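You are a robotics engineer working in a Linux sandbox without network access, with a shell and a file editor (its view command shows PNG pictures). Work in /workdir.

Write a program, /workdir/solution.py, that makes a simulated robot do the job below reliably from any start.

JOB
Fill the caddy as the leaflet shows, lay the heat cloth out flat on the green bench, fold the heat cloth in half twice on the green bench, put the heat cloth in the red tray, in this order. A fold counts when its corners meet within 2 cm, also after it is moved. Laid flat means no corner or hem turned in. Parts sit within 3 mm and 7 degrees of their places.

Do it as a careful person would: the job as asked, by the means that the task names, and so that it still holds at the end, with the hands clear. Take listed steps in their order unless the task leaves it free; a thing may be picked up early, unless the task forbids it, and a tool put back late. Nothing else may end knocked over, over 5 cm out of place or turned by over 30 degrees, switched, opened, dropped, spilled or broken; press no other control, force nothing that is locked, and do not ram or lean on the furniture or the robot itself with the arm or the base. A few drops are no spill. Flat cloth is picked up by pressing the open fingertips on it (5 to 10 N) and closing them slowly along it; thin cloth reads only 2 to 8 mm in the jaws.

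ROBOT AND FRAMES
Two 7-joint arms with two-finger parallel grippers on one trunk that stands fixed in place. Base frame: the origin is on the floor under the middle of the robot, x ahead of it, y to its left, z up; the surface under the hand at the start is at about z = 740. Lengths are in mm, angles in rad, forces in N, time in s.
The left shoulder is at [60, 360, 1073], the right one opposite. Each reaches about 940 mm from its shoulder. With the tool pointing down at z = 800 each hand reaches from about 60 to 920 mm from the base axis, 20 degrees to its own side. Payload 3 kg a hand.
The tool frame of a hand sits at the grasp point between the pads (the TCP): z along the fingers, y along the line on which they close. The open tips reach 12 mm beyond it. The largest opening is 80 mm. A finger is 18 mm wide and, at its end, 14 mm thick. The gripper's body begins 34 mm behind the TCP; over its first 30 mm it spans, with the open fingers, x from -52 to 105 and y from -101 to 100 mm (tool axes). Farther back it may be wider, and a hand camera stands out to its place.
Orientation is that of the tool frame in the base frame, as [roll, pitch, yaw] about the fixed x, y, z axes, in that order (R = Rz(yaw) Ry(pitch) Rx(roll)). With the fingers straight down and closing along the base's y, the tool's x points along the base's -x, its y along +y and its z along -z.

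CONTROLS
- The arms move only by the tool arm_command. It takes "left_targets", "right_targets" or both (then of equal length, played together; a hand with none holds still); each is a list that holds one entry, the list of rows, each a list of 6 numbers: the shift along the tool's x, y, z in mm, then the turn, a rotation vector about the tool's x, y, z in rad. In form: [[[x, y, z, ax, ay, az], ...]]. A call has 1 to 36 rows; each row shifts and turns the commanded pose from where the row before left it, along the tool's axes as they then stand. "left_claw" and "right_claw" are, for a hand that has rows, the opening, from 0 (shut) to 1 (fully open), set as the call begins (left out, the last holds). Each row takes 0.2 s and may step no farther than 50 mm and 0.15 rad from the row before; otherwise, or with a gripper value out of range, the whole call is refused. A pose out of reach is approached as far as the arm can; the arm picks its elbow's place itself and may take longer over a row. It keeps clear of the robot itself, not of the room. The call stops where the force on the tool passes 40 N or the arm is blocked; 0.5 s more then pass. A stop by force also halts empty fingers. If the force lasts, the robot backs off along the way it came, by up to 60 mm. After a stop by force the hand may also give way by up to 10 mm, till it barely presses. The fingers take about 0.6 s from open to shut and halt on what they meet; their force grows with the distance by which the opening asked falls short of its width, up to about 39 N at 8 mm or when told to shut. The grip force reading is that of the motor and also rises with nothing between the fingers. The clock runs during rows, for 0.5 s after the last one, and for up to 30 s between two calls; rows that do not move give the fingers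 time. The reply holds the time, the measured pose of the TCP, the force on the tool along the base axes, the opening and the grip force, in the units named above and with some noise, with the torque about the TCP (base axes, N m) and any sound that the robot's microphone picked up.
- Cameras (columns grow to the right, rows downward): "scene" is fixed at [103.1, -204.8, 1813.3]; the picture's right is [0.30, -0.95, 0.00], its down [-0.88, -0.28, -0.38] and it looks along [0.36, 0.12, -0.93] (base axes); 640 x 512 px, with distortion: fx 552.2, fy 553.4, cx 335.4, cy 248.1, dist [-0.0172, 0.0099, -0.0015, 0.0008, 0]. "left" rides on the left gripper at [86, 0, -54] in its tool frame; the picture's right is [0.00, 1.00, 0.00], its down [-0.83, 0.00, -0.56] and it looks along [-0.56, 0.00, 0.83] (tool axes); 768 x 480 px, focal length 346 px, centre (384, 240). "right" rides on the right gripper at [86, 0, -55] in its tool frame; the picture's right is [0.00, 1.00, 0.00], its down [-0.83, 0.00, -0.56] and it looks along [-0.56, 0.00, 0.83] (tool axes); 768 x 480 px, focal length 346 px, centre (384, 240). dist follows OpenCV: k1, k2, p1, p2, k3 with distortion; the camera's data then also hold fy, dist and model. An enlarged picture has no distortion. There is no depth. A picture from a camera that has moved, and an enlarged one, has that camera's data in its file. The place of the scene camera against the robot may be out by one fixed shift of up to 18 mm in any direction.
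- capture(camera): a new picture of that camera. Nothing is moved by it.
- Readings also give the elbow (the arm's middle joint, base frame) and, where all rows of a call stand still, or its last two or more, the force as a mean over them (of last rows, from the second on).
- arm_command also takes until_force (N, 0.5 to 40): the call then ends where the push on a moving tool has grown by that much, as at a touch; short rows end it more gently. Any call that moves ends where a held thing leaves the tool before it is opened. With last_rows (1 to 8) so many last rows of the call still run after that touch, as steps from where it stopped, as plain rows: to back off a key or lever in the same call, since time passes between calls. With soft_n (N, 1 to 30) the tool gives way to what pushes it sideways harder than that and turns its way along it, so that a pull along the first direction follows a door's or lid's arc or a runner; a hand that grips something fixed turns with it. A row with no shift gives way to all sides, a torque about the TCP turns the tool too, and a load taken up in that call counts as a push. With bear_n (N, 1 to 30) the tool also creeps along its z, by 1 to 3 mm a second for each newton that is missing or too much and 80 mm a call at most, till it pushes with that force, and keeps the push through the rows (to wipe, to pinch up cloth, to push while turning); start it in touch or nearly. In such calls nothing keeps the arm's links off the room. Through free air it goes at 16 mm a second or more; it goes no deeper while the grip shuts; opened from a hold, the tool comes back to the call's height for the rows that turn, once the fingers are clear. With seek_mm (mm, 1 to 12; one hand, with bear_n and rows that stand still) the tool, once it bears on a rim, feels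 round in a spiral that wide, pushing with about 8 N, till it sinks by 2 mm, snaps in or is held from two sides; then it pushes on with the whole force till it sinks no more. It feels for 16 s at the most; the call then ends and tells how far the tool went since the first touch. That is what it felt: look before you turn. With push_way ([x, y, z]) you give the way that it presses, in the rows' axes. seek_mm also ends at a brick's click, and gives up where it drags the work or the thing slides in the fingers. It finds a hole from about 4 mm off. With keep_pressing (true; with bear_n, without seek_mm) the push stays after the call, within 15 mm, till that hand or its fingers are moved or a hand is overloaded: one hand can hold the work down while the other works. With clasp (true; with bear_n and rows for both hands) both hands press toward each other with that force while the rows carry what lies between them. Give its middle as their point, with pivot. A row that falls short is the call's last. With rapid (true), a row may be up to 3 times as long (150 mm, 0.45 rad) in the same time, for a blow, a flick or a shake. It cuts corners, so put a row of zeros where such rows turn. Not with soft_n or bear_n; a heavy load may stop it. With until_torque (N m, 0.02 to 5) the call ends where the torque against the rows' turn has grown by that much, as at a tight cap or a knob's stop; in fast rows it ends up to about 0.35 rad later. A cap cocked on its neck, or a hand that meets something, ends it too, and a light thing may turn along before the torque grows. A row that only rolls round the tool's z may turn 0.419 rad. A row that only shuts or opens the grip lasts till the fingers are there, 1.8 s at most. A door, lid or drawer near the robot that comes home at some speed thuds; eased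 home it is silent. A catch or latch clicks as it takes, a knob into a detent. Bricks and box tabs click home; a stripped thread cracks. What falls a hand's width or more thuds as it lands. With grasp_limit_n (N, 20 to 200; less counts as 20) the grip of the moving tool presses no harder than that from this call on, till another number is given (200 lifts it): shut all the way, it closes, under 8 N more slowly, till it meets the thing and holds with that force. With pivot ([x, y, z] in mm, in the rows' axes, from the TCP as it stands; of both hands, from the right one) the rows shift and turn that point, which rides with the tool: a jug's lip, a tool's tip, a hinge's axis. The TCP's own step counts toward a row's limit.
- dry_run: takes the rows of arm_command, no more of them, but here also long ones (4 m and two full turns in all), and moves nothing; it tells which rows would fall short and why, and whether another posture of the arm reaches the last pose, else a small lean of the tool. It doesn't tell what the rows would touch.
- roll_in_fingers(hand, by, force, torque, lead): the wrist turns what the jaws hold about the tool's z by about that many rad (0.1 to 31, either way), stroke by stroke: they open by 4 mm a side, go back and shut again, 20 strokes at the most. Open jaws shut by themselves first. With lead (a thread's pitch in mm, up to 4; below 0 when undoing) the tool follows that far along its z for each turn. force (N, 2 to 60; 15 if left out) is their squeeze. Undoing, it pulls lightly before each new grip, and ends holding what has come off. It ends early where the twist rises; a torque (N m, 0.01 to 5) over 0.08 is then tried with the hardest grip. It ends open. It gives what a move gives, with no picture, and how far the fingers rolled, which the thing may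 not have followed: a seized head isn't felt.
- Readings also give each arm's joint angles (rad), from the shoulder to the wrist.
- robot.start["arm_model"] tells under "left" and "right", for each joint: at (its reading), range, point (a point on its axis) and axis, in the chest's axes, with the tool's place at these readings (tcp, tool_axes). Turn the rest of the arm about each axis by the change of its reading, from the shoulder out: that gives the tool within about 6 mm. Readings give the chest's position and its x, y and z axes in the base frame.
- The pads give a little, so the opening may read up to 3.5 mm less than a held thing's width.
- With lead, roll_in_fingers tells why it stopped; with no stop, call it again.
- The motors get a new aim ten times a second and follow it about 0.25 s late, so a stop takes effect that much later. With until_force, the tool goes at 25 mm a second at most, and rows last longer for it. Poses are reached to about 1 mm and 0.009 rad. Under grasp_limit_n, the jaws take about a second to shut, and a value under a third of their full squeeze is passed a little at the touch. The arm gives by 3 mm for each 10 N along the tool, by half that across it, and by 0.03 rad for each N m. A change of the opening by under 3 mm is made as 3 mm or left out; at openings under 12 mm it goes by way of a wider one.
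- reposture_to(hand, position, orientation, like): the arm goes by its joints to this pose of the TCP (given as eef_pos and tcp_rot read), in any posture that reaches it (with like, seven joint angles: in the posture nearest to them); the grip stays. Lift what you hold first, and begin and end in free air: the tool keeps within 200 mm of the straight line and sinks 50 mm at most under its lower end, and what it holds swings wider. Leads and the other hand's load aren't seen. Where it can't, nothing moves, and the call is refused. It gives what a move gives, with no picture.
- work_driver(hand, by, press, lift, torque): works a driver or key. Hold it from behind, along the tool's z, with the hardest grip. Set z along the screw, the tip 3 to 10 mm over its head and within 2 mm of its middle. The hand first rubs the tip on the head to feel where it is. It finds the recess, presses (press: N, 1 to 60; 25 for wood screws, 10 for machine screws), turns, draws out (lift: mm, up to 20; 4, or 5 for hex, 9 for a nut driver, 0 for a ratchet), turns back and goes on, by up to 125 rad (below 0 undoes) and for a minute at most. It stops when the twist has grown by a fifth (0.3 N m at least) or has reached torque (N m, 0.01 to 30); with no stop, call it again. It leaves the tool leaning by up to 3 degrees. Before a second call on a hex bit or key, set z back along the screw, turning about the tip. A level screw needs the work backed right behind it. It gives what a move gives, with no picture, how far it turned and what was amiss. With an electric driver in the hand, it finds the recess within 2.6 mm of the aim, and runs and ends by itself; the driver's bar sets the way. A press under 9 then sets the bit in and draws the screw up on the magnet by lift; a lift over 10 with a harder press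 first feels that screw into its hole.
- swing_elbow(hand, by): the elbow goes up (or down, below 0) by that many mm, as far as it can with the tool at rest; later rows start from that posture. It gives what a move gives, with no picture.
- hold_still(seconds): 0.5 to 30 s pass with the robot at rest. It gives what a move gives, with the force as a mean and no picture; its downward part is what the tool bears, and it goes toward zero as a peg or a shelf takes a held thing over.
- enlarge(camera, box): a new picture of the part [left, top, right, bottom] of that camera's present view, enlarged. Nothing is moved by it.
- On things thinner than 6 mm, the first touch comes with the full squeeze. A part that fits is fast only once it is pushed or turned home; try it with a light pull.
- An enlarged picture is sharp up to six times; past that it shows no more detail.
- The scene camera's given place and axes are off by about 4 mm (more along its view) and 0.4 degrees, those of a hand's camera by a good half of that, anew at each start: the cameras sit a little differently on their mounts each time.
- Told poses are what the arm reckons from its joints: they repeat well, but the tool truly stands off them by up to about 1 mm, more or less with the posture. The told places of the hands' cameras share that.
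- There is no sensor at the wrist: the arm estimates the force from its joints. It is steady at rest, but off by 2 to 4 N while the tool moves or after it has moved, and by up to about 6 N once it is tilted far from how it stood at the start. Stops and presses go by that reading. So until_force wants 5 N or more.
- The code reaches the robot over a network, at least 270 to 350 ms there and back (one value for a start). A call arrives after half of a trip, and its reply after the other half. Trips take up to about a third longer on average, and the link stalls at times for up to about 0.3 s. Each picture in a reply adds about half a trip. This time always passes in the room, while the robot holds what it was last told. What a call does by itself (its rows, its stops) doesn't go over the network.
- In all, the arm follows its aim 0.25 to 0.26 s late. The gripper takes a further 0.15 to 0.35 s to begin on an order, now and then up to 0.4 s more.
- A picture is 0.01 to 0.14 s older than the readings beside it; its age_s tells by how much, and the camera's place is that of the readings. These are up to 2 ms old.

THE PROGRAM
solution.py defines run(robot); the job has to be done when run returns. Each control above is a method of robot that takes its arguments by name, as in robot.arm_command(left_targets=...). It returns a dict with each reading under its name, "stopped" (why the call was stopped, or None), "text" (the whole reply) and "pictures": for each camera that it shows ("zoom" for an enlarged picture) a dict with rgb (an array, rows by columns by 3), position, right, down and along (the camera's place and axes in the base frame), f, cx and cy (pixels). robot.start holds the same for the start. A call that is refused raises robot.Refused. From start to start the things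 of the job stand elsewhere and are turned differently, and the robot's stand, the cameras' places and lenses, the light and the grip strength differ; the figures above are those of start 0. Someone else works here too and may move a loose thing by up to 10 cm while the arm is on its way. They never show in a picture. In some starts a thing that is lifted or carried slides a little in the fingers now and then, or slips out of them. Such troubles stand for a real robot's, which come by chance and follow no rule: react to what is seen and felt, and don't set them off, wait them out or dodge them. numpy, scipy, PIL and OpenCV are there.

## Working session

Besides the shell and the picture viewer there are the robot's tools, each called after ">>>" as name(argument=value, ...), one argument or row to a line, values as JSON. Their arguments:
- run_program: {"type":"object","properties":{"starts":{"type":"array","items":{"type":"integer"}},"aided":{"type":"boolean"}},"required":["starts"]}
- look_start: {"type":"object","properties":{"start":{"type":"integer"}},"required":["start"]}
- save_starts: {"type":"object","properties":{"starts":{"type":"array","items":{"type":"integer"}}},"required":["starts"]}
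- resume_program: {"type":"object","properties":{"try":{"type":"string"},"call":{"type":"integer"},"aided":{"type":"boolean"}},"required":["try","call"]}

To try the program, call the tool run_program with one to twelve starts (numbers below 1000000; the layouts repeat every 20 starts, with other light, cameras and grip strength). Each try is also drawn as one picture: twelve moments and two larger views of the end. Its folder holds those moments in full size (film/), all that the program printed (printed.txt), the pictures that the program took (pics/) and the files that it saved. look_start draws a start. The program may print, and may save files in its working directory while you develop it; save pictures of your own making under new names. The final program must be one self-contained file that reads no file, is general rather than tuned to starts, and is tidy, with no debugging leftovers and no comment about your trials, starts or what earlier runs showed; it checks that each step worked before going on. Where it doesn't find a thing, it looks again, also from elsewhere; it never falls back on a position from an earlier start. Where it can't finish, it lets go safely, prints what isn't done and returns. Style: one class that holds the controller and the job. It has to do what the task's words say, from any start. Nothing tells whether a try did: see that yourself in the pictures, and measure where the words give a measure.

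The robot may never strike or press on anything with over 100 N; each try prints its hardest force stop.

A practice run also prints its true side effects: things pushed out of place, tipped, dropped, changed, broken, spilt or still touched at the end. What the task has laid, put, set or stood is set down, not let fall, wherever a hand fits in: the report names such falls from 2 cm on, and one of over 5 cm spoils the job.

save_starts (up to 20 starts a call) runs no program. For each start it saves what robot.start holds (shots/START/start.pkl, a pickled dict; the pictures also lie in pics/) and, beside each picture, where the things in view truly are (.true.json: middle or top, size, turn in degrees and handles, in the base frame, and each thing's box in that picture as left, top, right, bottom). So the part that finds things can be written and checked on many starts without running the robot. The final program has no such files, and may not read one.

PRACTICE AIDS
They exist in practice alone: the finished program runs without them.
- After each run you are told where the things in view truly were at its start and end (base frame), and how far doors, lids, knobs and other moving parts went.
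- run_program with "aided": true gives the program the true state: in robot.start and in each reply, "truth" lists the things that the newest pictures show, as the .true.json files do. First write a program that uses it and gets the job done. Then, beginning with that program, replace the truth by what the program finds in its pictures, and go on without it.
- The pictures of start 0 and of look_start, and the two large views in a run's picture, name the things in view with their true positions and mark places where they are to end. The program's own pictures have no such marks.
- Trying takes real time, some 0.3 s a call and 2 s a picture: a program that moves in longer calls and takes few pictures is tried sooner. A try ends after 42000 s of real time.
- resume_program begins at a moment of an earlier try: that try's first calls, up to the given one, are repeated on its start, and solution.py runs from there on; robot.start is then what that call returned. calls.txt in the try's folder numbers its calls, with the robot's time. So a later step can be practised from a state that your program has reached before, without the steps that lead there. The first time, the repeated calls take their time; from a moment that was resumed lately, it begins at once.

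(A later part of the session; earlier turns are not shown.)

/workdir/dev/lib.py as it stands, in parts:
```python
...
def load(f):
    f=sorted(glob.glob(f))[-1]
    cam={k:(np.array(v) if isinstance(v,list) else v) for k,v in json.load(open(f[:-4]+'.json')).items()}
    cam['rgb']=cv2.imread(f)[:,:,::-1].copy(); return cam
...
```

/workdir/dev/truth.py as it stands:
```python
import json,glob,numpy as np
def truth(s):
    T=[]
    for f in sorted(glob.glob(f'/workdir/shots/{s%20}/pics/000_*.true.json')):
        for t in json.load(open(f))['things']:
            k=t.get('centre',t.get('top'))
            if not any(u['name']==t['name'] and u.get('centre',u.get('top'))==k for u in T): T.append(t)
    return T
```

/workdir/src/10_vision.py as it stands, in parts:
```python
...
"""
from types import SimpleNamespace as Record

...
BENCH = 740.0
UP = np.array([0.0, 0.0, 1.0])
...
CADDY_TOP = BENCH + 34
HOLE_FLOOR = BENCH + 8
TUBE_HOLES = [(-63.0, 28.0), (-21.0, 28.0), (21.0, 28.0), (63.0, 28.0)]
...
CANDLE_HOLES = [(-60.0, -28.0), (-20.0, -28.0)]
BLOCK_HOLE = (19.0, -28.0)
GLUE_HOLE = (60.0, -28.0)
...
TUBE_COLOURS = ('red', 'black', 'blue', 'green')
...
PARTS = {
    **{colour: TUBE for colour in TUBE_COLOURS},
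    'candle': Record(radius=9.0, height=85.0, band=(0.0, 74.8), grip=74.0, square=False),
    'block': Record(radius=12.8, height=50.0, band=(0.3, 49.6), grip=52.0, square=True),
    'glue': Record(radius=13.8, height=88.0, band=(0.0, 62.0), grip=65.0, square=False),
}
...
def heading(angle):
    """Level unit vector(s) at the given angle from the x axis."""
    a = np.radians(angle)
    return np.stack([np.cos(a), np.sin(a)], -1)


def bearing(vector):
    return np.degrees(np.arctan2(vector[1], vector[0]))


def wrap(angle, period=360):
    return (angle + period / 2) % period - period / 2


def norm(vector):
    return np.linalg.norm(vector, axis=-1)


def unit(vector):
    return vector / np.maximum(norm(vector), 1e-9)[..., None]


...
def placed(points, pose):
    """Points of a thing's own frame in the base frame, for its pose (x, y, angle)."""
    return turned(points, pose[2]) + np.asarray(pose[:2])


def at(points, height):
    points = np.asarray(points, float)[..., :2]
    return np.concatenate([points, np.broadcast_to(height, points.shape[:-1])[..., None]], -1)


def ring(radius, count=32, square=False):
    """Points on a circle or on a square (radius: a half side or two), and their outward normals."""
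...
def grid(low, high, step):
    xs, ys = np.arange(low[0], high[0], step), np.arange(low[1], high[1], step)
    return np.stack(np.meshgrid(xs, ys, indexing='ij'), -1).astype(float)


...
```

View /workdir/start0/pics/000_scene.png

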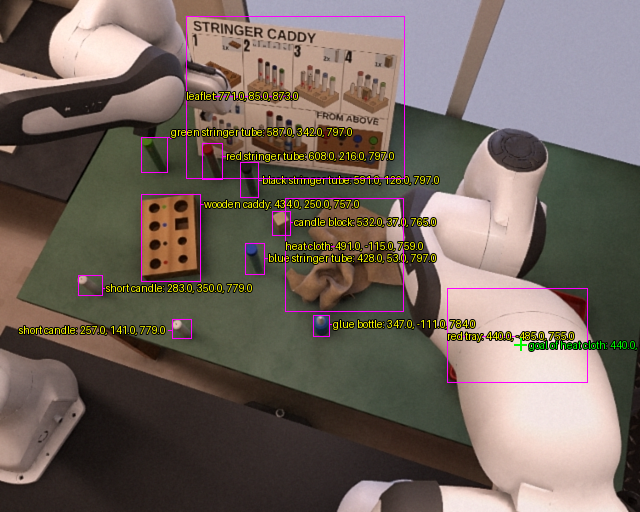

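View /workdir/v/lay.png

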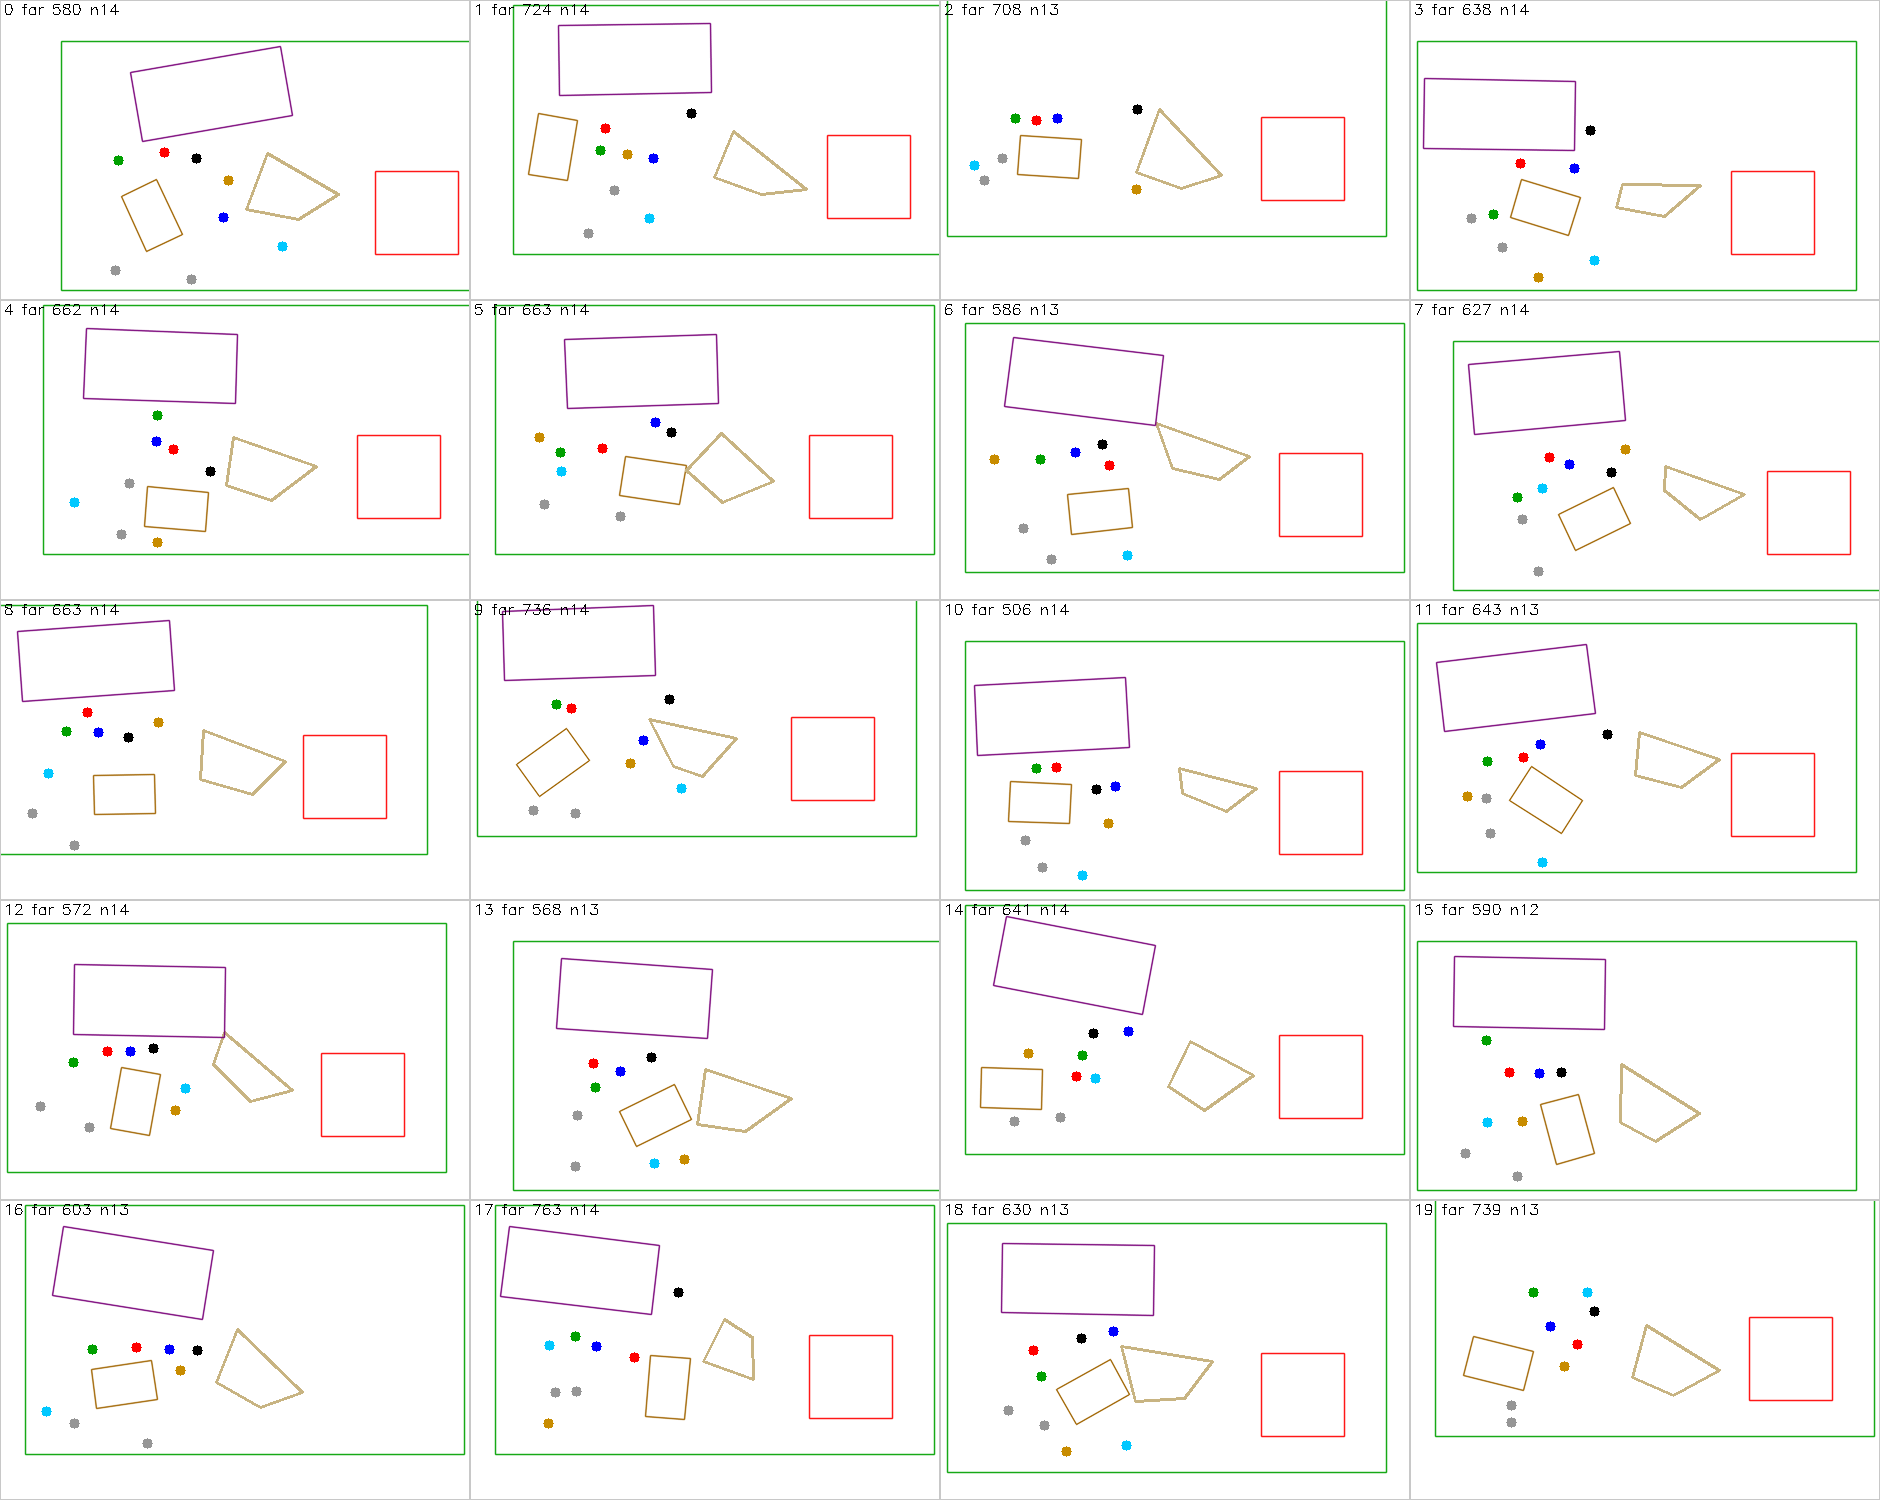

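```bash
cd /workdir && python - <<'E'
import json,glob
for s in range(20):
    o=[]
    for c in ('left','right'):
        d=json.load(open(f'shots/{s}/pics/000_{c}.json')); o.append((round(d['f']),d['cx'],d['cy'],'dist' in d))
    print(s,o,end=' | ')
print(); print(d)
import sys; sys.path.insert(0,'dev')
from truth import truth
for t in truth(0): print(t)
E
cat runs/026_start0/printed.txt | head -70
```

```text
0 [(346, 384.0, 240.0, False), (346, 384.0, 240.0, False)] | 1 [(346, 384.0, 240.0, False), (346, 384.0, 240.0, False)] | 2 [(346, 384.0, 240.0, False), (346, 384.0, 240.0, False)] | 3 [(346, 384.0, 240.0, False), (346, 384.0, 240.0, False)] | 4 [(346, 384.0, 240.0, False), (346, 384.0, 240.0, False)] | 5 [(346, 384.0, 240.0, False), (346, 384.0, 240.0, False)] | 6 [(346, 384.0, 240.0, False), (346, 384.0, 240.0, False)] | 7 [(346, 384.0, 240.0, False), (346, 384.0, 240.0, False)] | 8 [(346, 384.0, 240.0, False), (346, 384.0, 240.0, False)] | 9 [(346, 384.0, 240.0, False), (346, 384.0, 240.0, False)] | 10 [(346, 384.0, 240.0, False), (346, 384.0, 240.0, False)] | 11 [(346, 384.0, 240.0, False), (346, 384.0, 240.0, False)] | 12 [(346, 384.0, 240.0, False), (346, 384.0, 240.0, False)] | 13 [(346, 384.0, 240.0, False), (346, 384.0, 240.0, False)] | 14 [(346, 384.0, 240.0, False), (346, 384.0, 240.0, False)] | 15 [(346, 384.0, 240.0, False), (346, 384.0, 240.0, False)] | 16 [(346, 384.0, 240.0, False), (346, 384.0, 240.0, False)] | 17 [(346, 384.0, 240.0, False), (346, 384.0, 240.0, False)] | 18 [(346, 384.0, 240.0, False), (346, 384.0, 240.0, False)] | 19 [(346, 384.0, 240.0, False), (346, 384.0, 240.0, False)] | 
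{'position': [582.7, -162.5, 1123.1], 'right': [0.0002, 1.0, 0.0013], 'down': [0.8267, -0.0009, 0.5627], 'along': [0.5627, 0.001, -0.8267], 'f': 346.1, 'cx': 384.0, 'cy': 240.0, 'age_s': 0.077}
{'name': 'wooden caddy', 'centre': [434.0, 250.0, 757.0], 'size': [170.0, 110.0, 34.0], 'yaw': 25.0, 'tilt': 0, 'foot_top_z': [740.0, 774.0], 'box': [391, 0, 552, 73]}
{'name': 'green stringer tube', 'centre': [587.0, 342.0, 797.0], 'size': [22.0, 22.0, 114.0], 'yaw': -82.0, 'tilt': 0, 'foot_top_z': [740.0, 854.0], 'box': [508, 113, 583, 181]}
{'name': 'red stringer tube', 'centre': [608.0, 216.0, 797.0], 'size': [22.0, 22.0, 114.0], 'yaw': -75.0, 'tilt': 0, 'foot_top_z': [740.0, 854.0], 'box': [383, 134, 412, 205]}
{'name': 'blue stringer tube', 'centre': [428.0, 53.0, 797.0], 'size': [22.0, 22.0, 114.0], 'yaw': -102.0, 'tilt': 0, 'foot_top_z': [740.0, 854.0]}
{'name': 'black stringer tube', 'centre': [591.0, 126.0, 797.0], 'size': [22.0, 22.0, 114.0], 'yaw': -124.0, 'tilt': 0, 'foot_top_z': [740.0, 854.0], 'box': [262, 118, 316, 187]}
{'name': 'short candle', 'centre': [283.0, 350.0, 779.0], 'size': [18.0, 17.0, 78.0], 'yaw': -97.0, 'tilt': 0, 'foot_top_z': [740.0, 818.0]}
{'name': 'short candle', 'centre': [257.0, 141.0, 779.0], 'size': [18.0, 17.0, 78.0], 'yaw': -62.0, 'tilt': 0, 'foot_top_z': [740.0, 818.0]}
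{'name': 'candle block', 'centre': [532.0, 37.0, 765.0], 'size': [26.0, 26.0, 50.0], 'yaw': -132.0, 'tilt': 0, 'foot_top_z': [740.0, 790.0], 'box': [153, 42, 219, 96]}
{'name': 'glue bottle', 'centre': [347.0, -111.0, 784.0], 'size': [28.0, 27.0, 88.0], 'yaw': 85.0, 'tilt': 0, 'foot_top_z': [740.0, 828.0]}
{'name': 'heat cloth', 'centre': [491.0, -115.0, 759.0], 'corners': [[492.0, -268.0, 753.0], [583.0, -226.0, 749.0], [626.0, -43.0, 741.0], [406.0, -26.0, 744.0]], 'top_z': 806.0, 'own_corners': [[451.0, -11.0, 741.0], [424.0, -156.0, 753.0], [492.0, -268.0, 753.0], [606.0, -71.0, 741.0]], 'lies_open': 0.37, 'box': [0, 0, 151, 170]}
{'name': 'green bench', 'top': [570.0, -107.0, 740.0], 'size': [1215.0, 690.0], 'yaw': 90.0}
{'name': 'kit tray', 'top': [440.0, -485.0, 744.0], 'size': [224.0, 224.0], 'yaw': -90.0}
{'name': 'red tray', 'centre': [440.0, -485.0, 755.0], 'size': [230.0, 230.0, 30.0], 'yaw': -90.0, 'tilt': 0, 'foot_top_z': [740.0, 770.0]}
{'name': 'leaflet', 'centre': [771.0, 85.0, 873.0], 'size': [420.0, 193.0, 265.0], 'yaw': -80.0, 'tilt': 0, 'foot_top_z': [740.0, 1005.0], 'box': [21, 176, 511, 480]}
red stringer tube t=10.0 l:[607.8 216.  845.9] F[-0.8  0.8 -0.3] w22.0 g38.9 r:[ 399.5 -450.6 1099.6] F[0.1 0.6 0.1] w80.0 g0.1
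 t=15.6 l:[365.2 248.5 885.9] F[0.4 1.4 0.1] w21.8 g39.1 r:[ 399.5 -450.5 1099.6] F[0.2 0.3 0.2] w80.0 g0.1
down t=19.1 l:[365.9 248.4 853.7] F[-0.5  1.5  3.8] w21.8 g38.8 r:[ 399.4 -450.4 1099.7] F[-0.1 -0.1 -0.3] w80.0 g0.1
short candle t=31.7 l:[256.2 141.3 804. ] F[0.3 0.  0.8] w17.6 g39.1 r:[ 399.4 -450.5 1099.6] F[0.5 0.1 0.3] w80.0 g0.0
 t=37.4 l:[391.2 199.2 844.2] F[-0.4  0.4 -0.2] w17.6 g38.5 r:[ 399.4 -450.5 1099.6] F[ 0.8 -0.1  0.2] w80.0 g0.0
down t=39.9 l:[391.  198.9 837.2] F[0.9 1.5 1.4] w17.6 g39.3 r:[ 399.5 -450.3 1099.5] F[0.3 0.2 0.5] w80.0 g0.0
   >> ['the left tool went since the first touch: [-0.2, 0.0, -0.5]']
seek t=60.4 l:[390.6 199.3 811.6] F[0.6 1.5 5.4] w17.6 g39.0 r:[ 399.4 -450.5 1099.7] F[-0.3  0.9  1.3] w80.0 g0.0
down t=61.6 l:[390.6 199.2 811.6] F[-1.6  0.6  4.2] w17.6 g38.7 r:[ 399.4 -450.5 1099.7] F[0.7 1.  0.9] w80.0 g0.1
candle block t=73.8 l:[532.   37.4 790.2] F[-0.2 -0.5  0.2] w25.2 g39.5 r:[ 399.4 -450.5 1099.6] F[ 1.1 -0.2  0.9] w80.0 g0.1
 t=79.3 l:[463.3 233.5 829.8] F[0.1 0.3 0. ] w25.2 g39.3 r:[ 399.5 -450.5 1099.6] F[-0.3  0.   0.7] w80.0 g0.0
down t=82.8 l:[462.8 233.2 798.1] F[0.7 0.6 0.1] w25.2 g39.4 r:[ 399.4 -450.5 1099.7] F[-0.4  0.9  0.1] w80.0 g0.1
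glue bottle t=95.2 l:[ 347.7 -111.   800.3] F[-0.6 -0.3  1.6] w26.6 g39.4 r:[ 399.4 -450.5 1099.6] F[ 0.6  0.3 -0.2] w80.0 g0.0
 t=101.9 l:[499.  250.1 840. ] F[0.3 0.4 0.5] w26.6 g39.4 r:[ 399.5 -450.5 1099.6] F[ 0.  -0.3  1. ] w80.0 g0.0
down t=105.4 l:[499.8 250.4 808.6] F[1.  0.9 0.9] w26.4 g39.6 r:[ 399.4 -450.5 1099.7] F[-0.1  0.   0.7] w80.0 g0.1
```

```bash
mkdir -p /workdir/src && cd /workdir && cat > src/20_hand.py <<'E'


# ---------------------------------------------------------------- the hand and its ways
# A tool pose is (x, y, z, yaw, pitch, roll). With all angles zero the fingers point down, close
# along y, and the camera is on the robot's side. Pitch leans the wrist away from the camera.

DOWN = Rotation.from_euler('y', 180, degrees=True)
SHOULDERS = {'left': np.array([60.0, 360.0, 1073.0]), 'right': np.array([60.0, -360.0, 1073.0])}
WRIST_REACH = (292.0, 768.0)
LEAFLET_TOP = BENCH + 265


def orientation(poses):
    return Rotation.from_euler('ZYX', np.asarray(poses, float)[..., 3:], degrees=True) * DOWN


def tool_pose(place, height, yaw=0.0, pitch=0.0, roll=0.0):
    return np.array([place[0], place[1], height, yaw, pitch, roll], float)


def raised(poses, height):
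    poses = np.array(poses, float)
    poses[..., 2] = height
    return poses


def rows_between(poses):
    """The rows of a command that leads through the poses."""
    turns = orientation(poses)
    back = turns[:-1].inv()
    return np.hstack([back.apply(np.diff(poses[:, :3], axis=0)), (back * turns[1:]).as_rotvec()]).tolist()


def wrist_offset(hand, poses):
    """From the shoulder to the wrist."""
    return poses[..., :3] - 210 * orientation(poses).apply(UP) - SHOULDERS[hand]


def strain(hand, poses):
    """How far poses go beyond the arm's easy range, in mm of reach or degrees of twist."""
    offset = wrist_offset(hand, poses)
    twist = (poses[..., 3] - bearing(offset.T)) * (1 if hand == 'left' else -1)
    return np.max([WRIST_REACH[0] - norm(offset), norm(offset) - WRIST_REACH[1], -200 - twist, twist - 110], 0)


def within_reach(hand, poses):
    """The poses, shifted toward or away from the shoulder as far as the arm needs it."""
    offset = wrist_offset(hand, poses)
    low, high = (np.sqrt(np.maximum(limit ** 2 - offset[:, 2] ** 2, 0)) for limit in WRIST_REACH)
    level = norm(offset[:, :2])
    poses = poses.copy()
    poses[:, :2] += unit(offset[:, :2]) * (np.clip(level, low, high) - level)[:, None]
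    return poses


def clearance(poses, opening, points):
    """For each pose, how near the hand comes to any of the points; negative where it covers one."""
    half = opening / 2
    boxes = np.array([  # spans along the tool's x, sideways from its middle, and behind the TCP
        (-9, 9, half, half + 14, -12, 6), (-9, 9, half, half + 17, 6, 12), (-9, 9, half, half + 21, 12, 17),
        (-10, 10, half, half + 26, 17, 35), (-21, 21, -1e3, 101, 34, 100), (-27, 27, -1e3, 101, 55, 100),
        (-52, 0, -1e3, 17, 44, 100), (0, 80, -1e3, 17, 69, 100), (75, 106, -1e3, 16, 49, 100),
        (-58, 58, -1e3, 58, 100, 280)], np.float32)
    poses = np.atleast_2d(poses)
    nearest = np.full(len(poses), 60.0)
    for index, (pose, axes) in enumerate(zip(poses, orientation(poses).as_matrix())):
        local = ((points - pose[:3]) @ axes * (1, 1, -1)).astype(np.float32)
        local[:, 1] = np.abs(local[:, 1])
        local = local[(np.abs(local[:, :2]).max(1) < 150) & (local[:, 2] > -50), None]
        if len(local):
            outside = np.maximum(boxes[:, ::2] - local, local - boxes[:, 1::2])
            nearest[index] = (norm(np.maximum(outside, 0)) + np.minimum(outside.max(-1), 0)).min()
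    return nearest


def part_points(name, pose, foot=BENCH):
    """Points on the surface of an upright part."""
    part = PARTS[name]
    rim = placed(ring(part.radius, 16, part.square)[0], pose)
    top = part.height if name in TUBE_COLOURS else part.band[1]
    layers = [at(rim, foot + height) for height in np.arange(top, 20, -9)]
    return np.vstack(layers + [at([pose] * 3, foot + np.linspace(top, part.height, 3))])


def caddy_points(pose):
    return at(placed(grid((-85, -55), (86, 56), 10).reshape(-1, 2), pose), CADDY_TOP)


def leaflet_points(pose):
    points = grid((0, -216), (193, 217), 12).reshape(-1, 2)
    heights = np.interp(points[:, 0], (0, 136, 160, 193), (BENCH + 15, LEAFLET_TOP, LEAFLET_TOP, BENCH + 15))
    return at(placed(points, pose), heights)


def grip_options(name, pose, foot, pitch, shift, opening, points):
    """The tool poses within reach that hold a part which stands at a pose, and their clearances."""
    part = PARTS[name]
    yaws = pose[2] + np.arange(-450, 451, 90 if part.square else 5)
    places = pose[:2] + heading(yaws) * shift
    poses = np.column_stack([at(places, foot + part.grip), yaws, np.full(len(yaws), pitch), 0 * yaws])
    poses = poses[np.maximum(strain('left', poses), strain('left', poses + (0, 0, 70, 0, 0, 0))) < 0]
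    near = points[norm(points[:, :2] - pose[:2]) < 230]
    return poses, clearance(poses, opening, near) if len(poses) else np.zeros(0)


def plan_transfers(name, start, goal, floor, points):
    """Ways to take a part from one pose to another, best first.

    The hand keeps its lean, so that the part stays upright. Where a neighbour leaves the fingers
    no room, the grip is off centre, or the part is let go a little above the floor of its hole.
    """
    part = PARTS[name]
    plans = []
    for pitch, shift in product(range(-30, 31, 10), (0, -4, 4, -8, 8) if part.square else (0,)):
        picks, pick_room = grip_options(name, start, BENCH, pitch, shift, 2 * part.radius + 14, points)
        for drop in (0, 4, 8, 12) if part.square and floor > BENCH else (0,):
            places, room = grip_options(name, goal, floor + drop, pitch, shift, 2 * part.radius + 3, points)
            costs = (0.06 * np.maximum(12 - pick_room, 0) ** 2 + 1e3 * (pick_room < 2))[:, None] \
                + 0.4 * np.maximum(3 - room, 0) ** 2 + 1e3 * (room < -2) \
                + 0.003 * np.abs(picks[:, 3:4] - places[:, 3]) \
                + 0.02 * np.maximum(strain('left', picks) + 30, 0)[:, None] \
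                + 0.02 * np.maximum(strain('left', places) + 30, 0) if len(picks) and len(places) else None
            if costs is not None and costs.min() < 1e3:
                pick, place = np.unravel_index(costs.argmin(), costs.shape)
                plans.append(Record(pick=picks[pick], place=places[place], shift=shift, drop=drop,
                                    room=(pick_room[pick], room[place]),
                                    cost=costs.min() + 0.04 * abs(pitch) + 0.15 * abs(shift) + 0.2 * drop))
    return sorted(plans, key=lambda plan: plan.cost)
E
sed -i 's/^from types import SimpleNamespace as Record/from itertools import product\nfrom types import SimpleNamespace as Record/' src/10_vision.py
cat > dev/tplan.py <<'E'
import sys,time; sys.path.insert(0,'/workdir/dev')
from truth import truth
exec(open('/workdir/src/10_vision.py').read()+open('/workdir/src/20_hand.py').read())
np.set_printoptions(precision=1,suppress=True,linewidth=200)
NAME={'short candle':'candle','candle block':'block','glue bottle':'glue',**{c+' stringer tube':c for c in TUBE_COLOURS}}
for s in range(20):
    T=truth(s); t0=time.time()
    c=[t for t in T if t['name']=='wooden caddy'][0]; cad=np.r_[c['centre'][:2],c['yaw']]
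    L=[t for t in T if t['name']=='leaflet']
    fixed=[caddy_points(cad)]
    if L:
        y=wrap(L[0]['yaw']+90,180); fixed.append(leaflet_points(np.r_[np.array(L[0]['centre'][:2])-heading(y)*96.5,y]))
    loose=[(NAME[t['name']],np.r_[t['centre'][:2],t['yaw']]) for t in T if t['name'] in NAME]
    out=[]
    for n,h in zip(list(TUBE_COLOURS)+['candle','candle','block','glue'],TUBE_HOLES+CANDLE_HOLES+[BLOCK_HOLE,GLUE_HOLE]):
        k=[i for i,l in enumerate(loose) if l[0]==n]; goal=np.r_[placed(h,cad),cad[2]]
        if k:
            p=loose.pop(k[0])[1]
            P=plan_transfers(n,p,goal,HOLE_FLOOR,np.vstack(fixed+[part_points(*l) for l in loose]))
            if not P: out.append(n+' NONE')
            else:
                b=P[0]
                if b.cost>1.5: out.append(f"{n} c{b.cost:.1f} p{b.pick[4]:.0f} y{b.pick[3]:.0f}>{b.place[3]:.0f} s{b.shift} d{b.drop} room{np.array(b.room)}")
        fixed.append(part_points(n,goal,HOLE_FLOOR))
    print(s,round(cad[2]),*out,f'{time.time()-t0:.0f}s',sep=' | ')
E
python dev/tplan.py
```

```text
0 | 25 | block c5.5 p30 y-42>-65 s8 d0 room[61.6  0.3] | 3s
1 | 170 | block c5.5 p-30 y-79>-100 s-8 d0 room[21.7  0.3] | 4s
2 | 86 | block c5.5 p30 y37>-4 s8 d0 room[49.9  0.3] | 5s
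3 | -107 | block NONE | 4s
4 | 85 | block c10.6 p0 y-6>-5 s-4 d12 room[10.  -1.3] | 4s
5 | 81 | block c5.5 p30 y20>-9 s8 d0 room[24.5  0.3] | 4s
6 | -84 | block c5.7 p-30 y36>6 s-8 d0 room[120.5   0.3] | 4s
7 | -64 | block c5.5 p30 y-188>-154 s8 d0 room[15.8  0.3] | 4s
8 | -89 | block c5.8 p30 y-144>-179 s8 d0 room[35.8  0.3] | 4s
9 | 126 | block c5.5 p30 y-7>36 s8 d0 room[36.5  0.3] | 4s
10 | 88 | block c5.6 p30 y-56>-2 s8 d0 room[70.   0.3] | 5s
11 | -123 | block c9.3 p-20 y-11>-33 s-8 d4 room[48.1 -1. ] | 4s
12 | -10 | block c10.3 p10 y88>-100 s8 d12 room[11.6 -0.6] | 5s
13 | -64 | block c5.6 p30 y-85>-154 s8 d0 room[40.3  0.3] | 5s
14 | 88 | block c5.4 p30 y9>-2 s8 d0 room[32.9  0.3] | 5s
15 | -165 | block c9.8 p-10 y-73>-75 s-8 d12 room[ 9.9 -0.6] | 3s
16 | -82 | block c5.5 p30 y-127>-172 s8 d0 room[43.9  0.3] | 4s
17 | 175 | block c5.5 p-30 y-136>-95 s-8 d0 room[93.8  0.3] | 4s
18 | -61 | block c5.9 p30 y7>-151 s8 d0 room[16.9  0.3] | 6s
19 | 76 | block c5.5 p30 y-50>-14 s8 d0 room[63.8  0.3] | 4s
```

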